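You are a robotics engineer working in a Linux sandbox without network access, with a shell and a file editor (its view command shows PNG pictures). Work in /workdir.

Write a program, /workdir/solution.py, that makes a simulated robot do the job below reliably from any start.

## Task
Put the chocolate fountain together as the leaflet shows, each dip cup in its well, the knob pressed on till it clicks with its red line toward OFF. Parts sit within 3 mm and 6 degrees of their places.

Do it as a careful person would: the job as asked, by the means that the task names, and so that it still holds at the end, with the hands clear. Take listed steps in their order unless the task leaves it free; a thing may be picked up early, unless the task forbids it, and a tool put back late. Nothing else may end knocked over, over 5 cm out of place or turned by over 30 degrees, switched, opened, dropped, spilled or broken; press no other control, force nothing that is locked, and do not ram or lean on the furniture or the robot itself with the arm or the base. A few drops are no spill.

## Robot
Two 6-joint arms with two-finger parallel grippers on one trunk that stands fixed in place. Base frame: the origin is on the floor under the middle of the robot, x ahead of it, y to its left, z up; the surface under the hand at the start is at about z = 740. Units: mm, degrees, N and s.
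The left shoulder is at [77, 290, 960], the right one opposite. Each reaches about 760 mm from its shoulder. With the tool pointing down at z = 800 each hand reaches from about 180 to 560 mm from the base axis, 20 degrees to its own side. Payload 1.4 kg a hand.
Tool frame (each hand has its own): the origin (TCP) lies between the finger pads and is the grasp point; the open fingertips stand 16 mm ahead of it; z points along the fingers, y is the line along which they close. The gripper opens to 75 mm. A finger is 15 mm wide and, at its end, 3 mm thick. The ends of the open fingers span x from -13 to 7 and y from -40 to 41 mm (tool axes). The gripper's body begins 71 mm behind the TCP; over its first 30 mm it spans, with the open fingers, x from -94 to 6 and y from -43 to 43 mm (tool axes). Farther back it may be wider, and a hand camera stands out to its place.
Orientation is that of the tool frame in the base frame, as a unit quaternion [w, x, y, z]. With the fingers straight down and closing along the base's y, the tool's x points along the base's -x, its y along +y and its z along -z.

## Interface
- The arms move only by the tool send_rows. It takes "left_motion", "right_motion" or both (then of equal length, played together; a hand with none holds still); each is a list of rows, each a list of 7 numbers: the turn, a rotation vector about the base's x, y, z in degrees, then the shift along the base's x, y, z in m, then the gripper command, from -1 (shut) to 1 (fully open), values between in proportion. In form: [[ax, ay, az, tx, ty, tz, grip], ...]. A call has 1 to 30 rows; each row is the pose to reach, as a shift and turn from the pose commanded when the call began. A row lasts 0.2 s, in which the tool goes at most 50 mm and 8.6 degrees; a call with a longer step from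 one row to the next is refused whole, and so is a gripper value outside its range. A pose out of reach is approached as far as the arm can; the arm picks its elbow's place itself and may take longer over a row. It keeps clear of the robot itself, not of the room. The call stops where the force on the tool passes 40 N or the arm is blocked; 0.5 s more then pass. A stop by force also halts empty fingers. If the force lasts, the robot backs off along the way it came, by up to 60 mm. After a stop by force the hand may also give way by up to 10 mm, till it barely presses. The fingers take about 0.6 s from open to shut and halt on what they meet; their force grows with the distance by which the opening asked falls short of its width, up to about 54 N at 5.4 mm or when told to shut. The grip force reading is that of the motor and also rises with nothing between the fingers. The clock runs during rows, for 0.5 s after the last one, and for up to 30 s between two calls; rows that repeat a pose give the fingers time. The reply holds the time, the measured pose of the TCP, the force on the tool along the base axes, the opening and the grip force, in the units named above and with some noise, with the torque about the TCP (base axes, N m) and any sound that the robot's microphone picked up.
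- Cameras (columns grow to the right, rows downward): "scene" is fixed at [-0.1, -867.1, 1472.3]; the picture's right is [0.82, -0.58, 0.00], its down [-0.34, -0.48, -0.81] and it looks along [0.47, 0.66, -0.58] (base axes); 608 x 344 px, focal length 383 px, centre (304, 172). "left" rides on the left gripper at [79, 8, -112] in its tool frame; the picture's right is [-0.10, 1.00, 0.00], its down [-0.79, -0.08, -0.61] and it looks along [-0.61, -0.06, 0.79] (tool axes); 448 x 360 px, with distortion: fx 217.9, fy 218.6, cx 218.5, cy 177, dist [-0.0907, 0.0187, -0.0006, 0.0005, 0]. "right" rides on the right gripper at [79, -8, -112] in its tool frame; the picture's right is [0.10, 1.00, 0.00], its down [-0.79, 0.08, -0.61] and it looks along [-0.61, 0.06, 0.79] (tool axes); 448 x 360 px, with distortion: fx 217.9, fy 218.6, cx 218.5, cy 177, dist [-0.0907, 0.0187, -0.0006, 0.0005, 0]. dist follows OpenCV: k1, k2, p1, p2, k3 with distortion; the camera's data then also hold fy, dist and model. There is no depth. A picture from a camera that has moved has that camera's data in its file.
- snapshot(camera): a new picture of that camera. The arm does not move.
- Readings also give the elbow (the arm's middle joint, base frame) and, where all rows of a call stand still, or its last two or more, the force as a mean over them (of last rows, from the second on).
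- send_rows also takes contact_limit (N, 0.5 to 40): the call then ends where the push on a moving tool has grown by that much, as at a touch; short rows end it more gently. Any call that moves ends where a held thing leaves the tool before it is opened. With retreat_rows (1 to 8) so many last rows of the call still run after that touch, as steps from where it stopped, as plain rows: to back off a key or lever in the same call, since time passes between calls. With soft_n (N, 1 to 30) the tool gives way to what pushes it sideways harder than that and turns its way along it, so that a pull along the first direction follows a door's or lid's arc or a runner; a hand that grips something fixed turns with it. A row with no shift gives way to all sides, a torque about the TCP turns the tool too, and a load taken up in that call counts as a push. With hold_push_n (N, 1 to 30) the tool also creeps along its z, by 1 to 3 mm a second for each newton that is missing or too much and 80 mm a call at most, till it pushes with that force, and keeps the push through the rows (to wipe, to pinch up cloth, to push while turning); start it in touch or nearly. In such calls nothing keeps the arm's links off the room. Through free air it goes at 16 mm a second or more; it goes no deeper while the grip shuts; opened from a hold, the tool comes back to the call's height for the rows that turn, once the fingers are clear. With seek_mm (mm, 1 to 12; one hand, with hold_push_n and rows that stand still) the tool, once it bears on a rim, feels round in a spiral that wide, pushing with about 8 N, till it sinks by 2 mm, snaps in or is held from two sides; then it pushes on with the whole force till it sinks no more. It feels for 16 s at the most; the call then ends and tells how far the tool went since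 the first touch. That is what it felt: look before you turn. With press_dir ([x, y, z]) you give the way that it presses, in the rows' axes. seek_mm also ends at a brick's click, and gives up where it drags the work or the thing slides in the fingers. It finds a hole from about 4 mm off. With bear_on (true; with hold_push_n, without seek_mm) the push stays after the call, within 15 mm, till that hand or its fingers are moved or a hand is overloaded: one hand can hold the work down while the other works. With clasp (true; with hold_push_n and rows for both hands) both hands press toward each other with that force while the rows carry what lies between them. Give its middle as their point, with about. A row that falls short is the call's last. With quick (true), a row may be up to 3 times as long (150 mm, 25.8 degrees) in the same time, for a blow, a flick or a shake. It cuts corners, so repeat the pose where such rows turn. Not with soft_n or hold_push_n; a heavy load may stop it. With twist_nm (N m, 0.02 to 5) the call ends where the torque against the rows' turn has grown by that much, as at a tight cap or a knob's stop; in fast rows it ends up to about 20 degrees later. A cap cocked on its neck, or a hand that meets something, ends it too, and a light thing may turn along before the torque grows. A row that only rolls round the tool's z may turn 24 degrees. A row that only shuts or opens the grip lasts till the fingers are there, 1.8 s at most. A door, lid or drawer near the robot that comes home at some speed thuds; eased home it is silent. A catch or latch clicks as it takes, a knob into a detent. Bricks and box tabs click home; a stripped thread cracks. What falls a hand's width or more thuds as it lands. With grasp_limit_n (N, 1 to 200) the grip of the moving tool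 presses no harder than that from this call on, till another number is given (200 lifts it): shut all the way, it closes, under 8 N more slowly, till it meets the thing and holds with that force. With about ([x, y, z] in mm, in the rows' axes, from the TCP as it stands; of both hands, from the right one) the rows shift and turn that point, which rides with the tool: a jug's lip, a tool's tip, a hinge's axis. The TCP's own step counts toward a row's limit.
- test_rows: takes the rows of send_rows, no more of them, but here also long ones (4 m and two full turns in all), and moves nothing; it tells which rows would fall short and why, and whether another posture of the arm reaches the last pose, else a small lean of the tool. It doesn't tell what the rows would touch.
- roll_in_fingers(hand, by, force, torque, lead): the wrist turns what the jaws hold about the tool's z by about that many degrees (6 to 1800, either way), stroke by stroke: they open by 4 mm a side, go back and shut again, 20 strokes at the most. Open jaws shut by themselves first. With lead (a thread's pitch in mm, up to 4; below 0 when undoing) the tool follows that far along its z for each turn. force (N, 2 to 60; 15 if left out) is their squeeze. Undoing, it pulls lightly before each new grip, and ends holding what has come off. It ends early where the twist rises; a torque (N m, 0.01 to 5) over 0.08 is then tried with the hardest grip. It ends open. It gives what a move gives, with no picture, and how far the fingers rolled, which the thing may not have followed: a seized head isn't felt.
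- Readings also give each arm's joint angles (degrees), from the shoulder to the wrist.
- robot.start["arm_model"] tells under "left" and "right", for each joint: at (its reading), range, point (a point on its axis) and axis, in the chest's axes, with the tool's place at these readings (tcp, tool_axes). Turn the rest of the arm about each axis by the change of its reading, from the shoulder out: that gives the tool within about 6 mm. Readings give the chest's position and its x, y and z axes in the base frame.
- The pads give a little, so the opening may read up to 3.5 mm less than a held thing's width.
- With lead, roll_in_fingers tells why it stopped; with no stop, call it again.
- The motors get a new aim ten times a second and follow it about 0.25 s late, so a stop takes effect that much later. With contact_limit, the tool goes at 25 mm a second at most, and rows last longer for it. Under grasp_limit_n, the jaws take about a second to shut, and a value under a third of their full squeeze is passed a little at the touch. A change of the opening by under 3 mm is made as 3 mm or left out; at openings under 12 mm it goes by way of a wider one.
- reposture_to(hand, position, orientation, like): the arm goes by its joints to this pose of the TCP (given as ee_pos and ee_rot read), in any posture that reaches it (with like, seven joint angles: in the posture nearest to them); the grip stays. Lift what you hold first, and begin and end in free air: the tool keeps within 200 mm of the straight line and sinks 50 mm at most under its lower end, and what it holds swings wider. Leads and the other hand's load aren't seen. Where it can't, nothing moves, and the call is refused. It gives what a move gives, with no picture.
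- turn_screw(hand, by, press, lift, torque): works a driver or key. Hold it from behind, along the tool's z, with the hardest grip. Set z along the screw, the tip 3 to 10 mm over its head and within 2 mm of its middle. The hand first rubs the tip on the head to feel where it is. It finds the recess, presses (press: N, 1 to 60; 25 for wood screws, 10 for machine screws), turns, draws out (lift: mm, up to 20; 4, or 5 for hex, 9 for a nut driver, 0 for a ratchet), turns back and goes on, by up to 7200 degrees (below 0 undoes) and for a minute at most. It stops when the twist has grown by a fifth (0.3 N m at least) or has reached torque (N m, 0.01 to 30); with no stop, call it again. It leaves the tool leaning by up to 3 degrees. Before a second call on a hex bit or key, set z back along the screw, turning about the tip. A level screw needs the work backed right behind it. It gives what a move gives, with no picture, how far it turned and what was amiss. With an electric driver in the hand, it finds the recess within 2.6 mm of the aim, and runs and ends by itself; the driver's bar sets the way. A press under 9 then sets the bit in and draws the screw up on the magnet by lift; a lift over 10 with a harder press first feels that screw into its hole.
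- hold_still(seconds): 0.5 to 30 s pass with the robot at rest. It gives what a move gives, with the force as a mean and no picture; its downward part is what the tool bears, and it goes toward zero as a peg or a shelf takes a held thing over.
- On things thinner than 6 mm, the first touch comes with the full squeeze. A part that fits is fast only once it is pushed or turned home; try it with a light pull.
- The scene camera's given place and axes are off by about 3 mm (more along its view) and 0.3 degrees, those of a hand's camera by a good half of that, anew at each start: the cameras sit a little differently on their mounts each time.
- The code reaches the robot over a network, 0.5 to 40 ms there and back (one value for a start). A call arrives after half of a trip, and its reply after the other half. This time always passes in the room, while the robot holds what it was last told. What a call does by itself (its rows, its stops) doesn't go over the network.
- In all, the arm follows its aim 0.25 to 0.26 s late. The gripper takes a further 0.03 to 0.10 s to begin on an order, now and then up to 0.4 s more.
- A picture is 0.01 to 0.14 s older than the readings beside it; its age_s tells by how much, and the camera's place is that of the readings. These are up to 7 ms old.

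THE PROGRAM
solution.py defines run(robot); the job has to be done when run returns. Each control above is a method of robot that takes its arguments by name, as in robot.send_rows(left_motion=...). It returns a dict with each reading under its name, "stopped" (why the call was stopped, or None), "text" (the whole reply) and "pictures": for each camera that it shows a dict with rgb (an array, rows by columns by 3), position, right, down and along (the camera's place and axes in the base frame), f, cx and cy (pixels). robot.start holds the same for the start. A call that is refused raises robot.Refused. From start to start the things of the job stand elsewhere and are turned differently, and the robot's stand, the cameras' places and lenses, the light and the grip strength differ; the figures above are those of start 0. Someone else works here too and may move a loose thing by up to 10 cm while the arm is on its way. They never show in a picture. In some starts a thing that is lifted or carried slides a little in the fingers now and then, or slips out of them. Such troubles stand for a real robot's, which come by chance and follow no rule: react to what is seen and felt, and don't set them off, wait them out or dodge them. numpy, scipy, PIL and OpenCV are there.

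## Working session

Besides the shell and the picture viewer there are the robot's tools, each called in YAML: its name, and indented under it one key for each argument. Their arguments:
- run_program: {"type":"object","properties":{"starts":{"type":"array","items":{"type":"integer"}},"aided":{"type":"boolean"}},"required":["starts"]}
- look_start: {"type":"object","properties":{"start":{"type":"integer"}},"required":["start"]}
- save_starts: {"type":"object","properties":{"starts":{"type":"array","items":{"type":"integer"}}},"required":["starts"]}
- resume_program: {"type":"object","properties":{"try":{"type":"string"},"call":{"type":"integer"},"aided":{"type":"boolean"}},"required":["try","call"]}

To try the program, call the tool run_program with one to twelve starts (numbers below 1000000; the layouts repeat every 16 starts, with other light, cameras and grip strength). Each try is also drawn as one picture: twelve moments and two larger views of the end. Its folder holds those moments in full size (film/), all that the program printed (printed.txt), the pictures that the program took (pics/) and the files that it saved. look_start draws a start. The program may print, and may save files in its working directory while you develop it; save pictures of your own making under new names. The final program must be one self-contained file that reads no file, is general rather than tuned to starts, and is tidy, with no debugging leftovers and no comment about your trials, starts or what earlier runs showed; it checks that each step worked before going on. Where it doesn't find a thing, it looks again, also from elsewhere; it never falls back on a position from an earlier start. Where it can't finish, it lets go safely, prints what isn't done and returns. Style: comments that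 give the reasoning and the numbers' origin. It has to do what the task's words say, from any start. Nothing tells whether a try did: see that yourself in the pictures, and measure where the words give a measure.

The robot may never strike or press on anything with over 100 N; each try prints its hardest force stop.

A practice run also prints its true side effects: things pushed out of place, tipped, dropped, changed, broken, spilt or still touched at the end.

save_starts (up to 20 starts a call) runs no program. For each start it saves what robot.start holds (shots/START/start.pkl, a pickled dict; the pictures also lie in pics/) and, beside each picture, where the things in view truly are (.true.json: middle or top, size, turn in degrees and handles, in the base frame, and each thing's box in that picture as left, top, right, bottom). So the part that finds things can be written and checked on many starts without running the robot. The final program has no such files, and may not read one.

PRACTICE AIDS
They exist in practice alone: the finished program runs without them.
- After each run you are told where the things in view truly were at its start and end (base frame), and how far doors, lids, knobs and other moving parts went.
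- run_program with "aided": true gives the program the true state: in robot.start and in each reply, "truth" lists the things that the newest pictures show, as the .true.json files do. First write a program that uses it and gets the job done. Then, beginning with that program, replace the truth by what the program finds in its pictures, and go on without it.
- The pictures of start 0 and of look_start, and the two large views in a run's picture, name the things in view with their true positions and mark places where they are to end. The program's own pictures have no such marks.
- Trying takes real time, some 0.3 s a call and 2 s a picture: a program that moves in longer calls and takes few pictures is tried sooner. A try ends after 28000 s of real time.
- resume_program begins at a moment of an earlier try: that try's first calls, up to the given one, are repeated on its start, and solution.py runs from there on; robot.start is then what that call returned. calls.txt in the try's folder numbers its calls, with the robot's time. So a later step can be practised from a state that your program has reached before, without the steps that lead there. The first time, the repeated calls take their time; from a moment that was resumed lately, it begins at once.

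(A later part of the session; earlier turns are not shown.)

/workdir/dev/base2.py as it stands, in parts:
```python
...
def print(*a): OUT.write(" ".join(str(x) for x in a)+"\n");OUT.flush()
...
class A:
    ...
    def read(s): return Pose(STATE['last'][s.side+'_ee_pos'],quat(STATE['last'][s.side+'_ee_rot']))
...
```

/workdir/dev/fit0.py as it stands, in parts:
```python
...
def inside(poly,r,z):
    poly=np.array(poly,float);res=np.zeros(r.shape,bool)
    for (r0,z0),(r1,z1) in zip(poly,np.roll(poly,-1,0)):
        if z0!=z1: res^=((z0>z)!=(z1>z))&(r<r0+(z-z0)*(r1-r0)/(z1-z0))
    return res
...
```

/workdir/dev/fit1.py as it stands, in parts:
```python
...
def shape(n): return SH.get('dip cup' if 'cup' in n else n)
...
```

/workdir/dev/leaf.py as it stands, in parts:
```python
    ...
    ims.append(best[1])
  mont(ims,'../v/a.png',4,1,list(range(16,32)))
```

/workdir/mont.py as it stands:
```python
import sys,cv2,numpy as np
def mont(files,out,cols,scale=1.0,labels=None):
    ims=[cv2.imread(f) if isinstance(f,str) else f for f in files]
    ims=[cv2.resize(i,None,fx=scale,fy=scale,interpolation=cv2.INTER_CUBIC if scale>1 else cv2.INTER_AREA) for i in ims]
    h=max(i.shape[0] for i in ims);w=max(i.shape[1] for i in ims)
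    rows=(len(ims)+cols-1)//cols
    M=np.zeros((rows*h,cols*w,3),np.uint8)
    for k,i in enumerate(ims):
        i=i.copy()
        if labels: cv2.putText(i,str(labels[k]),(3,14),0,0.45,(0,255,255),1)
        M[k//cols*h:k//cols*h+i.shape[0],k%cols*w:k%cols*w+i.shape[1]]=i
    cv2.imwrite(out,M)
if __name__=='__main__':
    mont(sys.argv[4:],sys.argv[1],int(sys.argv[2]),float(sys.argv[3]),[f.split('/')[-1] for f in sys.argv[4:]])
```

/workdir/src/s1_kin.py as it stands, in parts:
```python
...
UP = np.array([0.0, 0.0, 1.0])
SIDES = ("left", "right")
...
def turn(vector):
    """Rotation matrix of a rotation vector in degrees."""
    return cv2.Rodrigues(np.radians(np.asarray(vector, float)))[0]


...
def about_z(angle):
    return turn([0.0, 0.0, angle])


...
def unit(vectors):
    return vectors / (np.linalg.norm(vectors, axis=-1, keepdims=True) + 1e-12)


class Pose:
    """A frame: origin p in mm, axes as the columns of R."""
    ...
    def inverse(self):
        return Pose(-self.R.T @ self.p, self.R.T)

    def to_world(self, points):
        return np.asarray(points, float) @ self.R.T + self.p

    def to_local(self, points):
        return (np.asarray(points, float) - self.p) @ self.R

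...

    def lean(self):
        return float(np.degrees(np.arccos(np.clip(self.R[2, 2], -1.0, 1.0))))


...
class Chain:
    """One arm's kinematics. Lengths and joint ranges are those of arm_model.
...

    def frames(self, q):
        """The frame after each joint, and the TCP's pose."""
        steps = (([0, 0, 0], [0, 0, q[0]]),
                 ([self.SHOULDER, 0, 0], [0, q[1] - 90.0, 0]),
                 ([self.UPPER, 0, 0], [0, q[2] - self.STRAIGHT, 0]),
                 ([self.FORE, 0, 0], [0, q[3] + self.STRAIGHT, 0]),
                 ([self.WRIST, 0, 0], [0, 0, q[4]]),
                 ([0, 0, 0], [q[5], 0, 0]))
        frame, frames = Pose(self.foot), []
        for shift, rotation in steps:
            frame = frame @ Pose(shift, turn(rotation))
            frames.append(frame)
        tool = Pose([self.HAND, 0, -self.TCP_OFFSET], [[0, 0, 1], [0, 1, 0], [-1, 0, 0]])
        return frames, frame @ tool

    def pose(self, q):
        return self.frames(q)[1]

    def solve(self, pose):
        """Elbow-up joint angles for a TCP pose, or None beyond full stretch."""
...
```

View /workdir/v/a.png

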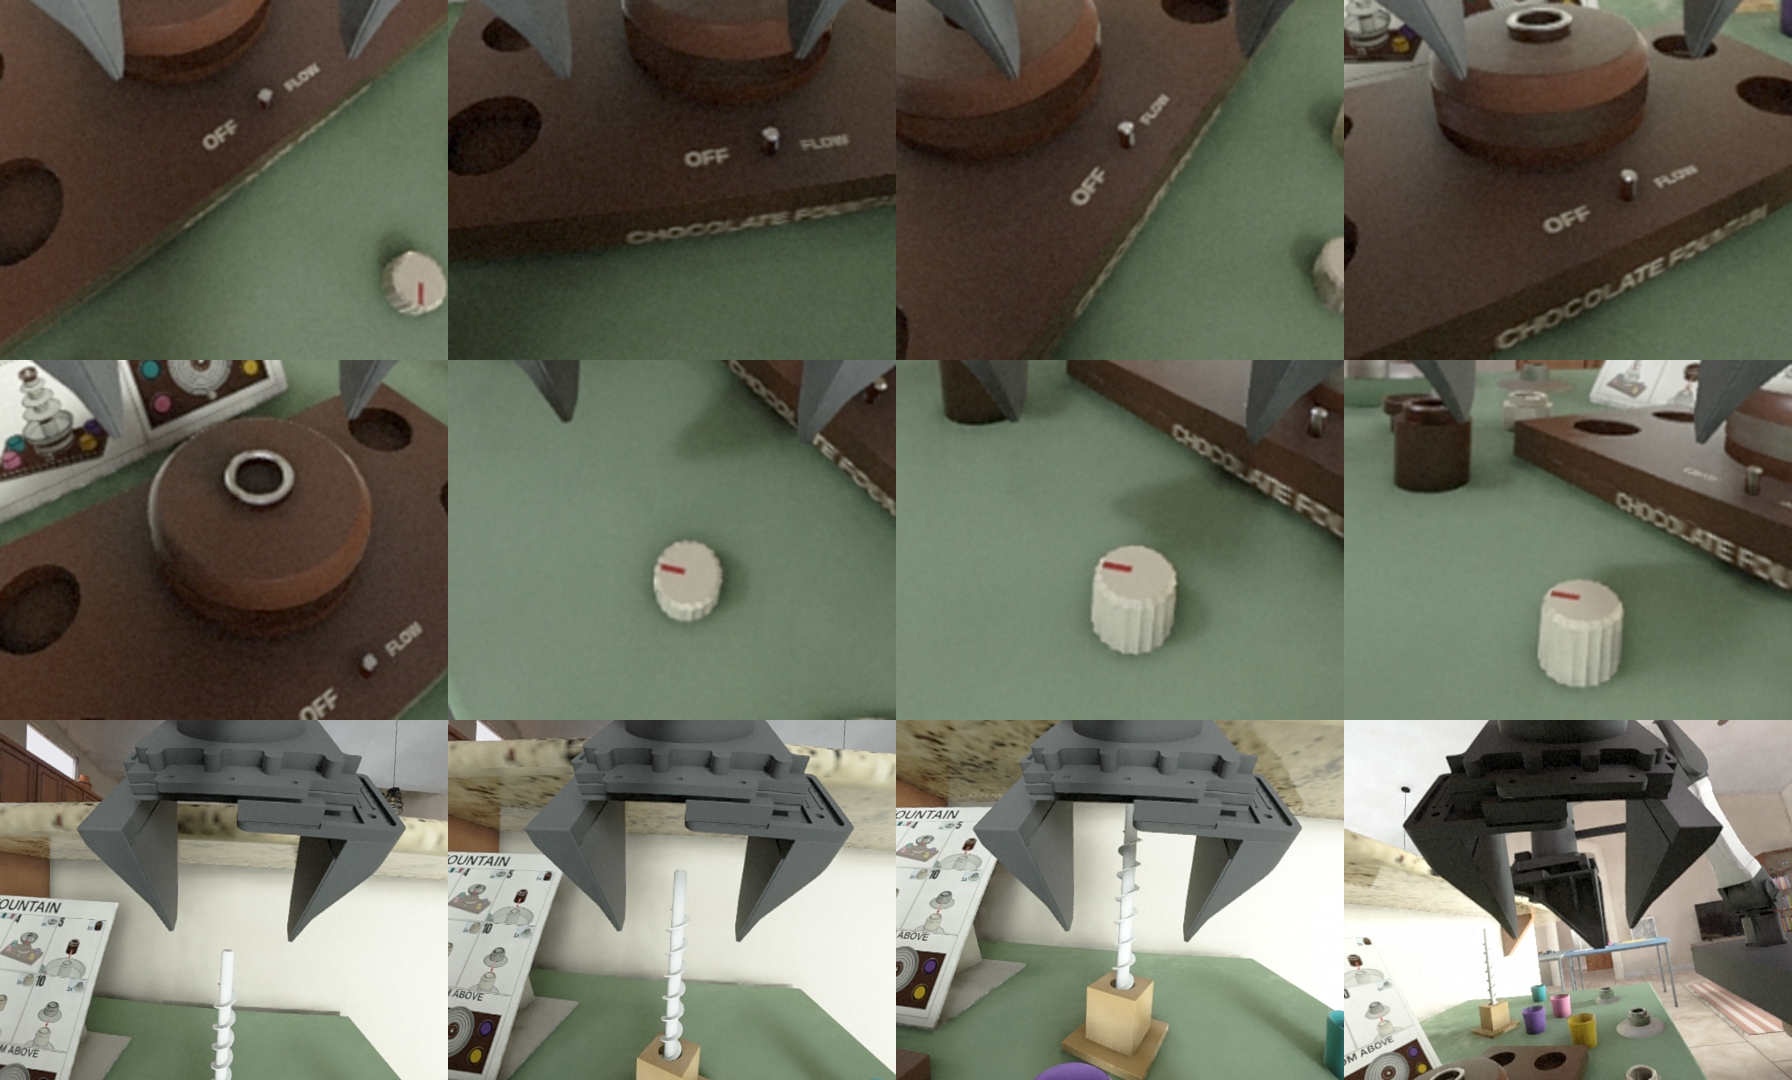

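```bash
cd /workdir/src; python3 - <<'E'
s=open('s1_kin.py').read()
s=s.replace('''    def lean(self):
        return float(np.degrees(np.arccos(np.clip(self.R[2, 2], -1.0, 1.0))))
''','''    def nudged(self, twist):
        """Like twisted, for a twist given in this frame's own axes."""
        return self @ Pose(twist[:3], turn(twist[3:]))

    def leverage(self):
        """Maps a small nudge of this frame to a twist about the base's origin."""
        arm = np.radians(np.cross(self.p, self.R.T).T)
        return np.block([[self.R, arm], [np.zeros((3, 3)), self.R]])

    def lean(self):
        return float(np.degrees(np.arccos(np.clip(self.R[2, 2], -1.0, 1.0))))
''')
s=s.replace('''    def frames(self, q):
        """The frame after each joint, and the TCP's pose."""
''','''    def frames(self, q, errors=None):
        """The foot's frame, the frame after each joint, and the TCP's pose.

        errors holds a nudge for each of the first seven.
        """
''')
s=s.replace('''        steps = (([0, 0, 0], [0, 0, q[0]]),''','''        steps = ((self.foot, [0, 0, 0]),
                 ([0, 0, 0], [0, 0, q[0]]),''')
s=s.replace('''        frame, frames = Pose(self.foot), []
        for shift, rotation in steps:
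            frame = frame @ Pose(shift, turn(rotation))
            frames.append(frame)
        tool = Pose([self.HAND, 0, -self.TCP_OFFSET], [[0, 0, 1], [0, 1, 0], [-1, 0, 0]])
        return frames, frame @ tool

    def pose(self, q):
        return self.frames(q)[1]
''','''        frame, frames = Pose([0, 0, 0]), []
        for link, (shift, rotation) in enumerate(steps):
            frame = frame @ Pose(shift, turn(rotation))
            if errors is not None:
                frame = frame.nudged(errors[link])
            frames.append(frame)
        tool = Pose([self.HAND, 0, -self.TCP_OFFSET], [[0, 0, 1], [0, 1, 0], [-1, 0, 0]])
        return frames + [frame @ tool]

    def pose(self, q):
        return self.frames(q)[-1]
''')
open('s1_kin.py','w').write(s)
E
cat > s2_shapes.py <<'E'


# ------------------------------------------------------------------ shapes

class Lathe:
    """A solid of revolution about z.

    Its section is a run of (radius, height, shows) corners that goes up the
    inside and down the outside; a corner that shows is seen as a ring.
    """

    def __init__(self, corners, place=(0, 0, 0)):
        corners = np.array(corners, float)
        self.pose = Pose(place)
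        self.corners, self.rings = corners[:, :2], corners[corners[:, 2] > 0, :2]
        self.start, self.end = self.corners[:-1], self.corners[1:].copy()
        self.end[self.end[:, 1] == self.start[:, 1], 1] -= 0.01  # a flat face is a very flat cone
        self.slope = (self.end[:, 0] - self.start[:, 0]) / (self.end[:, 1] - self.start[:, 1])
        self.low = np.minimum(self.start[:, 1], self.end[:, 1])
        self.high = np.maximum(self.start[:, 1], self.end[:, 1])

    def edges(self, eye):
        """Points on the rings and on the outline seen from eye, and the step from each to the next."""
        lines = []
        for radius, height in self.rings:
            angles = np.linspace(0, 2 * np.pi, int(np.clip(1.6 * radius, 16, 56)), endpoint=False)
            out = np.c_[np.cos(angles), np.sin(angles), 0 * angles] * radius
            lines.append((out + height * UP, np.cross(UP, out) * angles[1]))
        for start, end, slope in zip(self.start, self.end, self.slope):
            grazing = (start[0] + slope * (eye[2] - start[1])) / np.hypot(*eye[:2])
            if start[1] - end[1] > 4 and abs(grazing) < 0.95:
                for angle in np.arctan2(eye[1], eye[0]) + np.arccos(grazing) * np.array([1, -1]):
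                    axes = np.array([[np.cos(angle), np.sin(angle), 0], UP])
                    lines.append(line_points(start @ axes, end @ axes, 3.0))
        return lines

    def hides(self, points, rays):
        """Whether the ray from each point meets the solid (a quadratic for each cone)."""
        radius = self.start[:, 0] + self.slope * (points[:, 2:] - self.start[:, 1])
        growth = self.slope * rays[:, 2:]
        a = (rays[:, :2]**2).sum(1, keepdims=True) - growth**2 + 1e-12
        b = (points[:, :2] * rays[:, :2]).sum(1, keepdims=True) - radius * growth
        square = b**2 - a * ((points[:, :2]**2).sum(1, keepdims=True) - radius**2)
        way = (-b + np.sqrt(np.abs(square)) * np.array([1, -1])[:, None, None]) / a
        height = points[:, 2:] + way * rays[:, 2:]
        return ((square > 0) & (way > 2.0) & (height >= self.low) & (height <= self.high)).any((0, 2))

    def distance(self, points):
        """A lower bound of each point's distance; below 0 inside."""
        out = np.hypot(points[:, :1], points[:, 1:2]) - np.maximum(self.start[:, 0], self.end[:, 0])
        beyond = np.maximum(self.low - points[:, 2:], points[:, 2:] - self.high)
        return np.maximum(out, beyond).min(1, initial=np.inf)


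class Block:
    """A box that stands on the origin of its frame."""

    def __init__(self, size, pose=None):
        self.size = np.array(size, float)
        self.pose = (pose or Pose([0, 0, 0])) @ Pose(UP * self.size / 2)

    def edges(self, eye):
        corners = np.array(list(itertools.product((-0.5, 0.5), repeat=3))) * self.size
        return [line_points(a, b, 10.0) for a, b in itertools.combinations(corners, 2)
                if (a != b).sum() == 1 and np.linalg.norm(a - b) > 20]

    def hides(self, points, rays):
        ways = (self.size / 2 * np.array([1, -1])[:, None, None] - points) / (rays + 1e-12)
        return ways.max(0).min(1) > np.maximum(ways.min(0).max(1), 0.0) + 1.0

    def distance(self, points):
        return (np.abs(points) - self.size / 2).max(1)


def line_points(start, end, spacing):
    count = max(2, int(np.linalg.norm(end - start) / spacing))
    step = (end - start) / count
    return start + (np.arange(count)[:, None] + 0.5) * step, np.tile(step, (count, 1))


class Kind:
    """What a thing looks like, and how it is held: by this width, at this height."""

    def __init__(self, colour, solids, width=None, grip_height=None):
        self.colour, self.solids = colour, solids
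        self.width, self.grip_height = width, grip_height
        points = np.vstack([solid.pose.to_world(line[0]) for solid in solids
                            for line in solid.edges(np.array([1e4, 0, 0]))])
        self.radius, self.height = np.hypot(*points[:, :2].T).max(), points[:, 2].max()


# The sizes (mm) were measured in close pictures from the hand cameras.
SPIGOT = 7.0                          # each part of the tower sinks this far over the one below
PLATE = (170.0, 320.0, 26.0)          # base frame of the fountain: x points away from the knob
HOUSING_X, HOUSING_TOP = 17.6, 74.0
SHAFT_X = -67.0
WELLS = {"teal cup": (40.0, 118.2), "pink cup": (-40.0, 118.2),    # the leaflet's FROM ABOVE
         "purple cup": (40.0, -118.2), "yellow cup": (-40.0, -118.2)}
LEAFLET_LEAN = 27.0


def tube(height, *below):
    """The tower's tube, with its spigot on top and these corners under its shoulder."""
    shoulder = height - SPIGOT
    return Lathe([(12.2, 0, 0), (12.2, height, 1), (16.4, height - 0.2, 1), (16.4, shoulder, 1),
                  (21, shoulder, 1), *below])


def tier(radius):
    return Kind("pale", [tube(32, (21, 10.7, 1), (radius, 1.6, 1), (radius, 0, 0))], 42, 21)


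def cup(colour):
    section = [(0, 3, 0), (18.6, 3, 0), (22.3, 46, 1), (24, 46, 1), (20.2, 0, 1)]
    return Kind(colour, [Lathe(section)], 46, 36)


KINDS = {
    "base": Kind("dark", [
        Block(PLATE),
        Lathe([(12, 50, 0), (12, HOUSING_TOP, 1), (16.6, HOUSING_TOP, 1), (16.6, 67, 1), (49.6, 67, 1),
               (56.5, 53.5, 1), (56.5, 36.6, 1), (56.5, 26, 0)], (HOUSING_X, 0, 0)),
        Lathe([(0, 36, 0), (3, 36, 0), (3, 26, 0)], (SHAFT_X, 0, 0)),
        *[Lathe([(22.4, PLATE[2], 1)], (x, y, 0)) for x, y in WELLS.values()]]),
    "leaflet": Kind("pale", [Block((1, 420, 297), Pose([0, 0, 0], turn([0, LEAFLET_LEAN, 0])))]),
    "holder": Kind("wood", [Block((80, 80, 8)), Block((44, 44, 52), Pose([0, 0, 8]))]),
    "knob": Kind("pale", [Lathe([(0, 17.5, 0), (10.8, 17.5, 1), (11.3, 0, 1)])], 22, 12),
    "basin": Kind("pale", [tube(58, (21, 2.6, 1)),
                           Lathe([(21, 2, 0), (54, 2, 0), (71.1, 33, 1), (75.5, 33, 1), (56, 0, 0)])],
                  42, 44),
    "long sleeve": Kind("dark", [tube(44, (21, 0, 1))], 42, 24),
    "short sleeve": Kind("pale", [tube(30, (21, 0, 1))], 42, 16),
    "large tier": tier(56), "medium tier": tier(46), "small tier": tier(36),
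    "crown": Kind("dark", [Lathe([(6.5, 13, 0), (6.5, 16, 1), (18, 16, 1), (25, 26, 1), (27, 26, 1),
                                  (26.5, 15, 1), (21, 15, 0), (21, 0, 1)])], 54, 21),
    "auger": Kind("pale", [Lathe([(0, 233, 0), (5, 233, 1), (5, 0, 1)])], 10, 224),
    **{name: cup(name.split()[0]) for name in WELLS},
}


def finger_corners(gap, side):
    """Corners of one finger (a wedge) in the tool frame."""
    sections = ((16, -3, 3), (0, -13, 6), (-40, -55, 19), (-62, -94, 27))  # z, back edge's x, thickness
    return np.array([(x, side * (gap / 2 + y), z) for z, back, thick in sections
                     for x in (7, back) for y in (0, thick)])
E
cat > s3_picture.py <<'E'


# ---------------------------------------------------------------- pictures

class Picture:
    """A hand camera's picture, with the joint angles at which it was taken."""

    def __init__(self, data, side, q, gap, mount):
        self.side, self.q, self.rgb = side, q, data["rgb"]
        self.focal = np.array([data["f"], data.get("fy", data["f"])])
        self.centre = np.array([data["cx"], data["cy"]]) - 0.5  # pixel middles are whole numbers here
        self.lens = data.get("dist", np.zeros(5))
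        # The offset keeps the grain of dark areas from counting as contrast.
        self.tone = cv2.GaussianBlur(2 * np.log(self.rgb.astype(np.float32) + 120), (0, 0), 0.7)
        self.free = self.clear_of_hand(gap, mount)
        self.colours = None

    def project(self, camera, points):
        local = camera.to_local(points)
        flat = local[..., :2] / np.maximum(local[..., 2:], 1e-3)
        flat = flat / np.maximum(1.0, np.linalg.norm(flat, axis=-1, keepdims=True) / 2.5)
        k1, k2, p1, p2, k3 = self.lens
        square = (flat**2).sum(-1, keepdims=True)
        gain = 1 + square * (k1 + square * (k2 + square * k3)) + 2 * (flat * [p2, p1]).sum(-1, keepdims=True)
        return (flat * gain + square * [p2, p1]) * self.focal + self.centre

    def clear_of_hand(self, gap, mount):
        """1 where the picture shows neither its own border nor the gripper."""
        free = np.zeros(self.rgb.shape[:2], np.uint8)
        free[1:-1, 1:-1] = 1
        rail = np.array(list(itertools.product((7, -94), (-66, 66), (-62, -100))))
        for corners in (finger_corners(gap, 1), finger_corners(gap, -1), rail):
            hull = cv2.convexHull(np.round(self.project(mount, corners)).astype(np.int32))
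            cv2.fillConvexPoly(free, hull, 0)
        return cv2.erode(free, np.ones((7, 7), np.uint8))

    def shows(self, pixels):
        return lookup(self.free, pixels) > 0

    def find_edges(self, pixels, normals, reach):
        """How far along each normal the nearest clear edge lies, and how clear it is (0 to 1)."""
        offsets = np.arange(-np.ceil(reach.max()) - 1, np.ceil(reach.max()) + 1.1, 0.25)
        across = (pixels[:, None] + normals[:, None] * offsets[:, None]).astype(np.float32)
        along = (normals[:, None, ::-1] * [-1, 1]).astype(np.float32)
        profile = sum(cv2.remap(self.tone, across + step * along, None, cv2.INTER_CUBIC,
                                borderMode=cv2.BORDER_REPLICATE) for step in (-1, 0, 1)) / 3
        slope = np.linalg.norm(profile[:, 4:] - profile[:, :-4], axis=-1)
        before, here, after, offsets = slope[:, :-2], slope[:, 1:-1], slope[:, 2:], offsets[3:-3]
        peaks = here * ((here >= before) & (here > after) & (np.abs(offsets) <= reach[:, None]))
        best = np.arange(len(pixels)), (peaks * np.exp(-1.4 * (offsets / reach[:, None])**2)).argmax(1)
        bend = np.minimum(before[best] - 2 * here[best] + after[best], -1e-9)
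        between = np.clip(0.5 * (before[best] - after[best]) / bend, -1, 1)
        return offsets[best[1]] + 0.25 * between, np.clip((peaks[best] - 0.025) / 0.1, 0, 1)


def lookup(image, pixels):
    """The image's values at these pixels; outside it, those of its border."""
    index = np.clip(np.round(pixels).astype(int), 0, np.array(image.shape[1::-1]) - 1)
    return image[index[..., 1], index[..., 0]]
E
cat > s4_world.py <<'E'


# --------------------------------------------------------------- estimator

class Thing:
    """A thing in the room. Its pose is `anchor`, nudged by its six numbers of the state.

    The anchor is given in its carrier's frame: the room (None), a hand's side or another thing.
    """

    def __init__(self, name, slot):
        self.name, self.kind, self.slot = name, KINDS[name], slot
        self.anchor = self.carrier = None
        self.placed = False


class World:
    """One Kalman filter over the arms' errors and the poses of all things.

    The hands are read up to a centimetre and some degrees from where they are,
    while the parts have about a millimetre of play. So each picture is matched
    edge by edge to the shapes above, which tells both where the things are and
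    how the readings err.
    """

    LINK_DOUBT = (2.0, 0.7)    # mm and degrees by which a link may differ from the model
    JOINT_DOUBT = 3.0          # degrees by which a joint's zero may be off
    SAG_DOUBT = 2.0            # degrees a pitch joint gives under an arm reaching 500 mm
    MOUNT_DOUBT = (1.5, 0.25)  # the hand camera's mount
    REST_DOUBT = (0.7, 0.2)    # what the model leaves over; it changes with the posture
    EDGE_DOUBT = 1.0           # pixels, for an edge point with no other within 4 pixels
    JOINT_AXES = (2, 1, 1, 1, 2, 0)

    def __init__(self, chains, mounts, names):
        self.chains, self.mounts = chains, mounts
        self.q = dict.fromkeys(SIDES)
        doubts = []

        def slot(values):
            doubts.extend(values)
            return np.arange(len(doubts) - len(values), len(doubts))

        link_doubts = np.tile(np.repeat(self.LINK_DOUBT, 3), (7, 1))
        link_doubts[np.arange(1, 7), np.add(self.JOINT_AXES, 3)] = self.JOINT_DOUBT
        self.links = {side: np.array([slot(row) for row in link_doubts]) for side in SIDES}
        self.sag = {side: slot([self.SAG_DOUBT] * 3) for side in SIDES}
        self.mount = {side: slot(np.repeat(self.MOUNT_DOUBT, 3)) for side in SIDES}
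        self.rest = {side: slot(np.repeat(self.REST_DOUBT, 3)) for side in SIDES}
        self.things = [Thing(name, slot(np.zeros(6))) for name in names]
        self.state, self.spread = np.zeros(len(doubts)), np.diag(np.square(doubts))

    def __getitem__(self, name):
        return next(thing for thing in self.things if thing.name == name)

    def known(self):
        return [thing for thing in self.things if thing.anchor is not None]

    def put(self, thing, anchor, doubt, carrier=None):
        """Start a thing's estimate afresh."""
        thing.anchor, thing.carrier = anchor, carrier
        self.state[thing.slot] = self.spread[thing.slot] = self.spread[:, thing.slot] = 0.0
        self.loosen(thing.slot, doubt)

    def loosen(self, slot, doubt):
        self.spread[slot, slot] += np.square(doubt)

    def moved(self, side, q):
        """Note new joint angles. The leftover error fades over some 20 degrees of travel."""
        if self.q[side] is not None:
            kept = np.exp(-np.linalg.norm(q - self.q[side]) / 20.0)
            slot = self.rest[side]
            self.state[slot] *= kept
            self.spread[slot] *= kept
            self.spread[:, slot] *= kept
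            self.loosen(slot, np.repeat(self.REST_DOUBT, 3) * np.sqrt(1 - kept**2))
        self.q[side] = q

    # Each frame comes with its effect: the twist it makes for a change of the state.

    def nudge(self, pose, effect, slot):
        pose, effect = pose.nudged(self.state[slot]), effect.copy()
        effect[:, slot] += pose.leverage()
        return pose, effect

    def hand_frame(self, side, q=None):
        q = self.q[side] if q is None else q
        chain, effect = self.chains[side], np.zeros((6, len(self.state)))
        plain = chain.frames(q)
        weight = plain[6].to_world([60, 0, 0])  # about where the hand's mass sits
        loads = np.array([np.cross(UP, weight - frame.p) @ frame.R[:, 1] for frame in plain[2:5]]) / 500
        errors = self.state[self.links[side]]
        errors[2:5, 4] += loads * self.state[self.sag[side]]
        frames = chain.frames(q, errors)
        for frame, slot in zip(frames, self.links[side]):
            effect[:, slot] = frame.leverage()
        effect[:, self.sag[side]] = effect[:, self.links[side][2:5, 4]] * loads
        return self.nudge(frames[-1], effect, self.rest[side])

    def camera_frame(self, side, q=None):
        hand, effect = self.hand_frame(side, q)
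        return self.nudge(hand @ self.mounts[side], effect, self.mount[side])

    def frame(self, thing):
        if thing.carrier is None:
            return self.nudge(thing.anchor, np.zeros((6, len(self.state))), thing.slot)
        pose, effect = self.hand_frame(thing.carrier) if thing.carrier in SIDES else self.frame(thing.carrier)
        return self.nudge(pose @ thing.anchor, effect, thing.slot)

    def pose(self, thing):
        return self.frame(thing)[0]

    def hand(self, side):
        return self.hand_frame(side)[0]

    def camera(self, picture):
        return self.camera_frame(picture.side, picture.q)[0]

    def solids(self, without=()):
        """Every known thing's solids with their poses."""
        poses = [(thing, self.pose(thing)) for thing in self.known() if thing not in without]
        return [(solid, pose @ solid.pose) for thing, pose in poses for solid in thing.kind.solids]

    def hidden(self, points, eye, solids):
        rays, hidden = unit(eye - points), np.zeros(len(points), bool)
        for solid, pose in solids:
            hidden |= solid.hides(pose.to_local(points), rays @ pose.R)
        return hidden

    def visible_edges(self, picture, things):
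        """For each thing, the edge points that the picture should show and their steps, in its frame."""
        camera, solids, edges = self.camera(picture), self.solids(), {}
        for thing in things:
            pose = self.pose(thing)
            lines = [(solid.pose.to_world(points), steps @ solid.pose.R.T) for solid in thing.kind.solids
                     for points, steps in solid.edges((pose @ solid.pose).to_local(camera.p))]
            points, steps = (np.vstack(part) for part in zip(*lines))
            keep = picture.shows(picture.project(camera, pose.to_world(points)))
            keep[keep] = ~self.hidden(pose.to_world(points[keep]), camera.p, solids)
            if keep.sum() >= 8:
                edges[thing] = points[keep], steps[keep]
        return edges

    def pixel_rows(self, picture, thing, points, normals):
        """How far each of the thing's points moves along its normal in the picture, per unit of the state."""
        (camera, camera_effect), (pose, effect) = self.camera_frame(picture.side, picture.q), self.frame(thing)
        points = pose.to_world(points)
        moves = picture.project(camera, points + 0.01 * np.eye(3)[:, None]) - picture.project(camera, points)
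        gradient = (moves * normals).sum(-1).T / 0.01
        return np.c_[gradient, np.radians(np.cross(points, gradient))] @ (effect - camera_effect)

    def weigh_in(self, prior, rows, misses, weights, tolerance):
        """Set the state from the prior and these measurements, with outliers weighed down.

        Returns the spread that goes with it.
        """
        misses, trust = misses + rows @ (self.state - prior), weights
        for softness in (4.0, 2.0, 1.0, 1.0):
            trust = weights / (1 + ((misses - rows @ (self.state - prior)) / (softness * tolerance))**2)
            spread = np.linalg.solve(np.eye(len(prior)) + self.spread @ (rows.T * trust) @ rows, self.spread)
            self.state = prior + spread @ rows.T @ (trust * misses)
        return (spread + spread.T) / 2

    def match(self, picture, things):
        """Fit the state to the edges of these things. Returns the share of each one's edges that fit."""
        self.moved(picture.side, picture.q)
        edges = self.visible_edges(picture, things)
        prior, spread, shares = self.state.copy(), self.spread, {}
        for least in (3.0, 2.0, 1.5, 1.5) if edges else ():
            camera, found = self.camera(picture), []
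            for thing, (points, steps) in edges.items():
                pose = self.pose(thing)
                pixels = picture.project(camera, pose.to_world(points))
                strides = picture.project(camera, pose.to_world(points + steps)) - pixels
                normals = unit(strides[:, ::-1] * [-1, 1])
                rows = self.pixel_rows(picture, thing, points, normals)
                doubt = np.sqrt(np.abs(((rows @ spread) * rows).sum(1)))
                misses, clear = picture.find_edges(pixels, normals, np.clip(2.5 * doubt, least, 7.0))
                lengths = np.minimum(np.linalg.norm(strides, axis=1) / 4.0, 1.0)
                shares[thing] = np.average((np.abs(misses) < 1.0) & (clear > 0.15), weights=lengths)
                found.append((rows, misses, clear * lengths / self.EDGE_DOUBT**2))
            spread = self.weigh_in(prior, *(np.concatenate(part) for part in zip(*found)), 0.6)
        self.spread = spread
        return shares
E
cd ../dev; cat > lib.py <<'E'
import sys,pickle,glob,json,time
sys.path.insert(0,'/workdir')
from mont import mont
for _f in sorted(glob.glob('/workdir/src/s*.py')): exec(compile(open(_f).read(),_f,'exec'))
np.set_printoptions(precision=2,suppress=True,linewidth=200)
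def load(run): return pickle.load(open(f'/workdir/runs/{run}/log.pkl','rb'))
def runname(s): return ('008' if s<28 else '009')+f'_start{s}'
def quat(q): return Rotation.from_quat([q[1],q[2],q[3],q[0]]).as_matrix()
def campose(pic):
    u,_,v=np.linalg.svd(np.array([pic['right'],pic['down'],pic['along']],float).T);return Pose(pic['position'],u@v)
def reading(r,side): return Pose(r[side+'_ee_pos'],quat(r[side+'_ee_rot']))
TN={'fountain base':'base','fountain basin':'basin','long tower sleeve':'long sleeve','short tower sleeve':'short sleeve','large fountain tier':'large tier','medium fountain tier':'medium tier','small fountain tier':'small tier','fountain auger':'auger','fountain crown':'crown','control knob':'knob','fountain leaflet':'leaflet','auger holder':'holder',**{c+' dip cup':c+' cup' for c in('pink','teal','yellow','purple')}}
NAMES=list(KINDS)+['short sleeve']
CH={'left':Chain([60,300,960]),'right':Chain([60,-300,960])}
def setup(L):
    mounts={}
    for e in L:
        if e['cam']!='scene' and e['cam'] not in mounts: mounts[e['cam']]=reading(e['read'],e['cam']).inverse()@campose(e['pic'])
    w=World(CH,mounts,NAMES);pics=[]
    for e in L:
        if e['cam']=='scene':continue
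        s=e['cam'];q=CH[s].solve(campose(e['pic'])@mounts[s].inverse());p=Picture(e['pic'],s,q,e['read'][s+'_finger_gap'],mounts[s]);p.tag=e['tag'];pics.append(p)
    return w,pics
def truths(L):
    T=[]
    for e in L:
        for t in e['truth'] or []:
            n=TN[t['name']]
            if not any(a==n and np.hypot(*(np.array(t['centre'])-b['centre'])[:2])<30 for a,b in T): T.append((n,t))
    out=[]
    for n,t in T:
        R=about_z(t['yaw']+90);p=np.array(t['centre'][:2]+[t['foot_top_z'][0]],float)
        if n=='leaflet':p=p-96*R[:,0]
        out.append((n,Pose(p,R)))
    return out
def draw(w,p,sc=2,things=None,gamma=.8):
    im=cv2.resize((255*(p.rgb[...,::-1]/255.)**gamma).astype(np.uint8),None,fx=sc,fy=sc,interpolation=cv2.INTER_CUBIC)
    w.moved(p.side,p.q);cam=w.camera(p)
    for t,(P,S) in w.visible_edges(p,things or w.known()).items():
        for u in (p.project(cam,w.pose(t).to_world(P))+.5)*sc-.5: cv2.circle(im,tuple(np.round(u*16).astype(int)),10,(0,0,255),-1,cv2.LINE_AA,4)
    cs,_=cv2.findContours(cv2.resize(p.free,None,fx=sc,fy=sc,interpolation=0),cv2.RETR_LIST,cv2.CHAIN_APPROX_NONE);cv2.drawContours(im,cs,-1,(255,200,0),1)
    return im[::-1,::-1].copy()
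E
cat > t2.py <<'E'
from lib import *
def truthworld(L,verbose=False):
    w,pics=setup(L);used=set()
    for n,P in truths(L):
        t=[t for t in w.things if t.name==n and t not in used][0];used.add(t)
        w.put(t,P,[.4,.4,0,0,0,.4] if n not in('leaflet',) else [8,3,0,0,3,1])
    good=[t for t in w.known() if t.name not in('leaflet','auger','holder')]
    D=np.stack(np.meshgrid(np.arange(-26,26.1,1),np.arange(-26,26.1,1)),-1).reshape(-1,2);found=[]
    for p in pics:
        if p.tag=='far':continue
        cam=w.camera(p);gx=cv2.Sobel(p.tone,-1,1,0);gy=cv2.Sobel(p.tone,-1,0,1)
        for t,(P,S) in w.visible_edges(p,good).items():
            X=w.pose(t).to_world(P)
            if len(P)<30 or np.linalg.norm(X.mean(0)-cam.p)>560 or t.name=='base':continue
            uv=p.project(cam,X);n=unit((p.project(cam,w.pose(t).to_world(P+S))-uv)[:,::-1]*[-1,1]);U=uv+D[:,None]
            sc=(np.minimum(np.linalg.norm(lookup(gx,U)*n[:,:1]+lookup(gy,U)*n[:,1:],axis=-1),1.5)*p.shows(U)).mean(1)
            found.append((p,t,P.mean(0),p.project(cam,X.mean(0))+D[sc.argmax()]))
    prior=w.state.copy()
    for tol in (8,4,2,2):
        rows=np.vstack([w.pixel_rows(p,t,np.array([c,c]),np.eye(2)) for p,t,c,u in found]);m=np.concatenate([u-p.project(w.camera(p),w.pose(t).to_world(c)) for p,t,c,u in found])
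        sp=w.weigh_in(prior,rows,m,np.full(len(m),1/9),tol)
    w.spread=sp
    for p in pics:
        if p.tag=='far':continue
        sh=w.match(p,good);p.cam=w.camera(p)
        if verbose:print(p.side,w.state[w.rest[p.side]],{t.name:round(float(s),2) for t,s in sh.items()})
    return w,pics
if __name__=='__main__':
    t0=time.time();w,pics=truthworld(load(runname(16)),True);print(time.time()-t0)
    for p in pics[:4]:pass
    mont([draw(w,pics[i]) for i in (1,2,3,9)],'../v/a.png',2)
E
python3 t2.py
```

```text
left [ 0.02 -0.01 -0.01 -0.01 -0.01  0.01] {'base': 0.84, 'knob': 0.89, 'long sleeve': 0.78, 'short sleeve': 1.0, 'medium tier': 1.0, 'crown': 0.82}
right [ 0.03 -0.07  0.01 -0.02 -0.02  0.01] {'base': 0.88, 'medium tier': 0.86, 'small tier': 0.92, 'teal cup': 0.95, 'pink cup': 0.88, 'purple cup': 0.91, 'yellow cup': 0.88}
left [ 0.02  0.08  0.02 -0.   -0.03  0.1 ] {'base': 0.85, 'knob': 0.94, 'basin': 0.91, 'long sleeve': 0.71, 'short sleeve': 0.89, 'large tier': 0.81, 'crown': 0.79, 'teal cup': 0.91, 'pink cup': 0.93, 'purple cup': 0.86, 'yellow cup': 0.81}
right [ 0.2   0.47 -0.25  0.   -0.   -0.03] {'base': 0.89, 'knob': 1.0, 'long sleeve': 0.83, 'short sleeve': 0.9, 'large tier': 0.8, 'medium tier': 0.88, 'small tier': 0.95, 'crown': 0.94, 'teal cup': 0.97, 'pink cup': 0.81, 'purple cup': 0.92, 'yellow cup': 0.87}
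left [-0.04 -0.33  0.07  0.08 -0.02  0.15] {'basin': 0.9, 'short sleeve': 0.86, 'large tier': 0.84, 'crown': 0.79}
right [ 0.    0.64 -0.03  0.01 -0.02  0.05] {'base': 0.88, 'knob': 1.0, 'basin': 0.83, 'purple cup': 0.9, 'yellow cup': 0.8, 'short sleeve': 0.88}
left [ 0.    0.03 -0.04 -0.    0.    0.02] {'large tier': 0.86}
right [-0.11  0.26 -0.03  0.07  0.02 -0.  ] {'base': 0.9, 'basin': 0.78, 'long sleeve': 0.86, 'short sleeve': 0.85, 'large tier': 0.83, 'crown': 0.93}
left [ 0.15 -0.21 -0.07  0.09  0.04  0.04] {'base': 0.83, 'large tier': 0.91}
right [ 0.1  -0.68 -0.23  0.07 -0.05  0.16] {'base': 0.91, 'teal cup': 0.89, 'purple cup': 0.77}
left [-0.04 -0.15  0.12 -0.07  0.07 -0.03] {'base': 0.86, 'medium tier': 0.82, 'small tier': 0.75, 'teal cup': 0.92, 'pink cup': 0.82, 'purple cup': 0.81, 'yellow cup': 0.73, 'short sleeve': 0.88}
right [ 0.17 -0.41  0.    0.13  0.05  0.02] {'teal cup': 0.82}
3.3184256553649902
```

View /workdir/v/a.png

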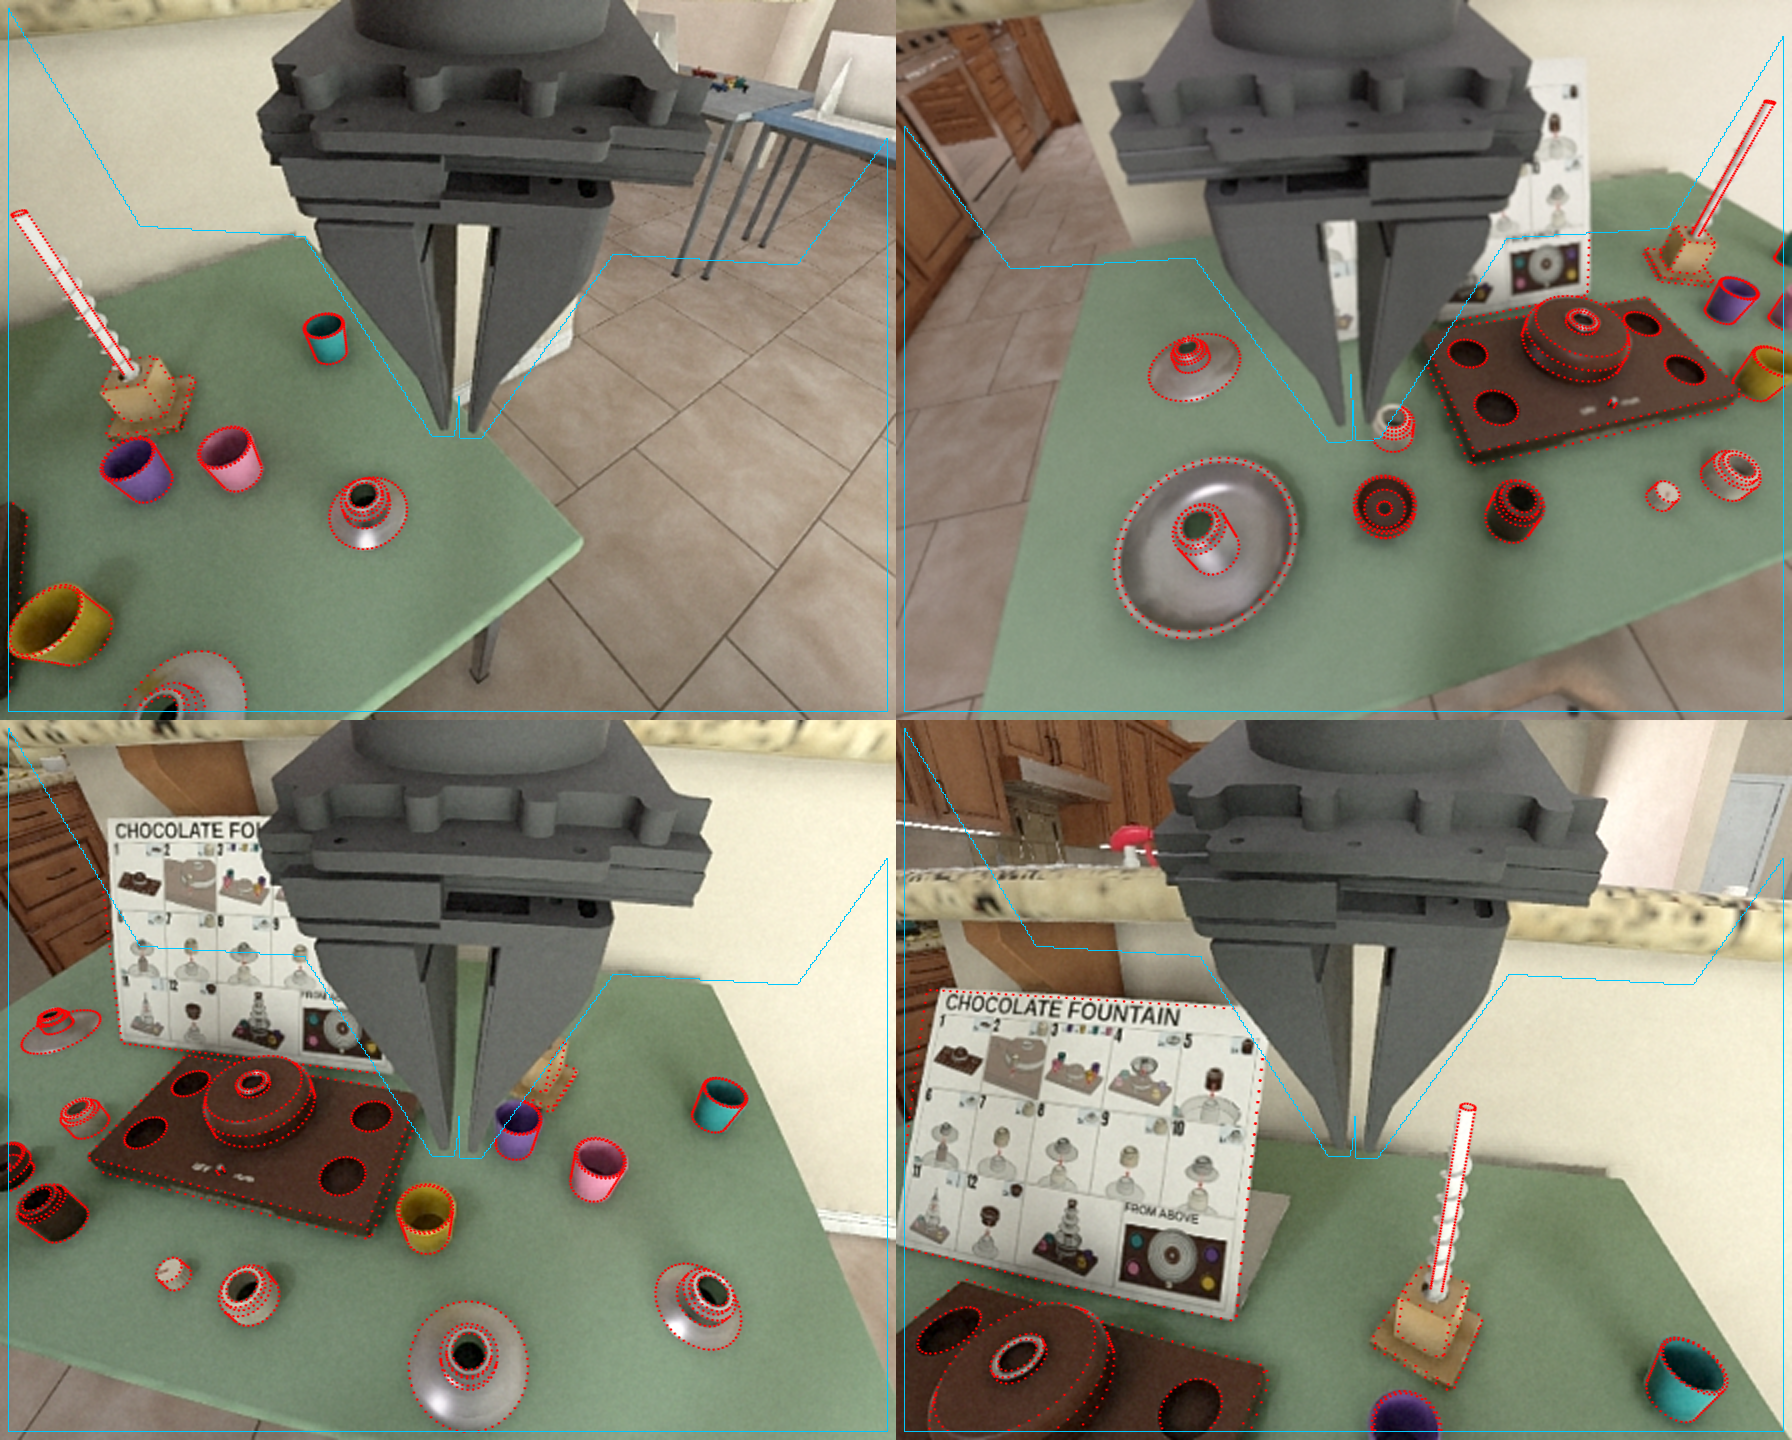

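```bash
cd /workdir/dev; sed -i 's/itertools.product((7, -94), (-66, 66), (-62, -100))/itertools.product((7, -94), (-45, 45), (-60, -100))/' ../src/s3_picture.py; cat > t3.py <<'E'
from t2 import *
from multiprocessing import Pool
def rays(p,cam,uv):
    K=np.array([[p.focal[0],0,p.centre[0]],[0,p.focal[1],p.centre[1]],[0,0,1]])
    n=cv2.undistortPointsIter(uv.reshape(-1,1,2).astype(float),K,np.array(p.lens,float),None,None,(3,30,1e-9)).reshape(-1,2)
    return np.c_[n,np.ones(len(n))]@cam.R.T
def job(s):
    w,pics=truthworld(load(runname(s)));out=[]
    U=np.stack(np.meshgrid(np.arange(0,448,2),np.arange(0,360,2)),-1)
    for k,p in enumerate(pics):
        if p.tag=='far':continue
        d=rays(p,p.cam,U);t=(740.1-p.cam.p[2])/np.minimum(d[:,2],-1e-3);X=p.cam.p+d*t[:,None]
        ok=(X[:,0]>260)&(X[:,0]<800)&(np.abs(X[:,1]+60)<600)&p.shows(U.reshape(-1,2));lab=np.where(ok,0,-1);idx=np.flatnonzero(ok);cnt=np.zeros(len(idx),int)
        for th in w.known():
            h=w.hidden(X[idx],p.cam.p,[(so,w.pose(th)@so.pose) for so in th.kind.solids]);lab[idx[h]]=1+list(KINDS).index(th.name);cnt+=h
        lab[idx[cnt>1]]=-1;lab=lab.reshape(180,224).astype(np.float32);k3=np.ones((3,3),np.uint8);lab=np.where(cv2.erode(lab,k3)==cv2.dilate(lab,k3),lab,-1).astype(np.int8)
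        out.append(dict(s=s,side=p.side,k=k,lab=lab,rgb=p.rgb,cam=(p.cam.p,p.cam.R)))
    return out,{sd:(w.state[w.links[sd]],w.state[w.sag[sd]],w.state[w.mount[sd]]) for sd in SIDES}
if __name__=='__main__':
    R=Pool(2).map(job,range(16,32));pickle.dump(R,open('col.pkl','wb'))
    A=np.array([r[1][sd][0] for r in R for sd in SIDES]);print(A.mean(0),A.std(0),sep='\n')
    A=np.array([r[1][sd][1] for r in R for sd in SIDES]);print(A.mean(0),A.std(0))
    A=np.array([r[1][sd][2] for r in R for sd in SIDES]);print(A.mean(0),A.std(0))
    for r in R:
        print(r[0][0]['s'],[ (e['side'][0],np.median(e['rgb'][::2,::2][e['lab']==0],0).astype(int).tolist()) for e in [r[0][i] for i in(0,4,10,1,5,11)]])
E
export OMP_NUM_THREADS=1 OPENBLAS_NUM_THREADS=1; time python3 t3.py
```

```text
multiprocessing.pool.RemoteTraceback: 
"""
Traceback (most recent call last):
  File "/workdir/dev/t3.py", line 8, in job
    w,pics=truthworld(load(runname(s)));out=[]
           ~~~~~~~~~~^^^^^^^^^^^^^^^^^^
  File "/workdir/dev/t2.py", line 4, in truthworld
    for n,P in truths(L):
               ~~~~~~^^^
  File "/workdir/dev/lib.py", line 28, in truths
    n=TN[t['name']]
      ~~^^^^^^^^^^^
KeyError: 'pebble sink mat'
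"""

The above exception was the direct cause of the following exception:

Traceback (most recent call last):
  File "/workdir/dev/t3.py", line 20, in <module>
    R=Pool(2).map(job,range(16,32));pickle.dump(R,open('col.pkl','wb'))
KeyError: 'pebble sink mat'

real	0m33.936s
user	1m2.790s
sys	0m1.263s
```

```bash
cd /workdir/dev; python3 -c "
from lib import *
for s in range(16,32):
    o={}
    for e in load(runname(s)):
        for t in e['truth']:
            if t['name'] not in TN:o[t['name']]=(t['centre'],t['size'],t['foot_top_z'])
    print(s,o)
"; sed -i "s/            n=TN\[t\['name'\]\]/            n=TN.get(t['name'])\n            if n is None: continue/" lib.py; export OMP_NUM_THREADS=1 OPENBLAS_NUM_THREADS=1; time python3 t3.py
```

```text
16 {}
17 {}
18 {}
19 {}
20 {}
21 {}
22 {}
23 {}
24 {}
25 {}
26 {}
27 {'pebble sink mat': ([925.0, 356.0, 1132.0], [350.0, 398.0, 4.0], [1130.0, 1134.0])}
28 {}
29 {}
30 {}
31 {}
[[ 0.5  -0.15 -0.16  0.09 -0.78 -0.  ]
 [ 0.04  0.03 -0.15  0.    0.01 -0.06]
 [-0.35  0.03  0.08  0.04 -0.35  0.02]
 [ 0.13  0.03 -0.08  0.    0.41 -0.03]
 [ 0.04  0.03  0.2   0.05 -0.3  -0.01]
 [ 0.01  0.03  0.2   0.04  0.02 -0.22]
 [ 0.01  0.03  0.18  0.73  0.03 -0.01]]
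[[6.11 1.88 0.15 0.2  0.48 0.03]
 [0.21 0.15 0.16 0.12 0.04 0.63]
 [0.34 0.16 0.09 0.34 0.84 0.12]
 [0.32 0.16 0.13 0.06 0.5  0.14]
 [0.2  0.16 0.39 0.1  1.37 0.07]
 [0.21 0.15 0.39 0.11 0.1  1.13]
 [0.21 0.15 0.41 1.93 0.09 0.07]]
[0.79 0.46 0.77] [0.38 0.17 0.31]
[ 0.02  0.08  0.07  0.01 -0.    0.  ] [0.09 0.2  0.16 0.01 0.01 0.01]
16 [('l', [99, 118, 94]), ('l', [94, 111, 88]), ('l', [99, 117, 92]), ('r', [89, 106, 81]), ('r', [94, 113, 88]), ('r', [91, 108, 80])]
17 [('l', [92, 115, 90]), ('l', [103, 128, 101]), ('l', [110, 135, 105]), ('r', [116, 151, 125]), ('r', [92, 125, 102]), ('r', [107, 140, 113])]
18 [('l', [105, 124, 97]), ('l', [107, 123, 100]), ('l', [130, 153, 122]), ('r', [119, 138, 110]), ('r', [107, 126, 100]), ('r', [113, 129, 101])]
19 [('l', [79, 99, 77]), ('l', [78, 97, 76]), ('l', [85, 107, 83]), ('r', [93, 113, 83]), ('r', [82, 101, 74]), ('r', [91, 108, 79])]
20 [('l', [102, 131, 99]), ('l', [102, 127, 96]), ('l', [112, 144, 106]), ('r', [87, 112, 84]), ('r', [88, 112, 86]), ('r', [92, 113, 84])]
21 [('l', [98, 132, 115]), ('l', [105, 136, 119]), ('l', [118, 157, 136]), ('r', [112, 141, 122]), ('r', [84, 110, 95]), ('r', [94, 120, 103])]
22 [('l', [94, 107, 82]), ('l', [107, 120, 96]), ('l', [108, 125, 97]), ('r', [92, 114, 89]), ('r', [90, 111, 89]), ('r', [93, 115, 89])]
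23 [('l', [65, 81, 63]), ('l', [75, 92, 72]), ('l', [94, 116, 93]), ('r', [87, 105, 86]), ('r', [70, 88, 69]), ('r', [82, 100, 79])]
24 [('l', [78, 102, 85]), ('l', [94, 120, 100]), ('l', [109, 142, 121]), ('r', [100, 127, 106]), ('r', [93, 119, 98]), ('r', [115, 139, 118])]
25 [('l', [100, 126, 98]), ('l', [99, 123, 96]), ('l', [105, 133, 102]), ('r', [98, 115, 85]), ('r', [90, 107, 79]), ('r', [89, 104, 76])]
26 [('l', [93, 108, 79]), ('l', [99, 115, 84]), ('l', [114, 134, 101]), ('r', [90, 111, 85]), ('r', [81, 102, 77]), ('r', [87, 106, 80])]
27 [('l', [94, 118, 93]), ('l', [91, 113, 89]), ('l', [94, 116, 92]), ('r', [89, 110, 87]), ('r', [86, 109, 86]), ('r', [80, 97, 75])]
28 [('l', [106, 130, 104]), ('l', [108, 126, 105]), ('l', [102, 127, 101]), ('r', [108, 131, 106]), ('r', [101, 121, 96]), ('r', [109, 131, 104])]
29 [('l', [82, 100, 80]), ('l', [98, 119, 96]), ('l', [94, 116, 94]), ('r', [80, 105, 90]), ('r', [71, 93, 77]), ('r', [84, 108, 93])]
30 [('l', [81, 97, 75]), ('l', [86, 104, 81]), ('l', [86, 106, 83]), ('r', [71, 94, 77]), ('r', [72, 92, 75]), ('r', [85, 114, 95])]
31 [('l', [104, 124, 97]), ('l', [110, 117, 97]), ('l', [102, 123, 95]), ('r', [107, 127, 99]), ('r', [98, 114, 87]), ('r', [101, 119, 91])]
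real	0m35.778s
user	1m9.193s
sys	0m1.163s
```

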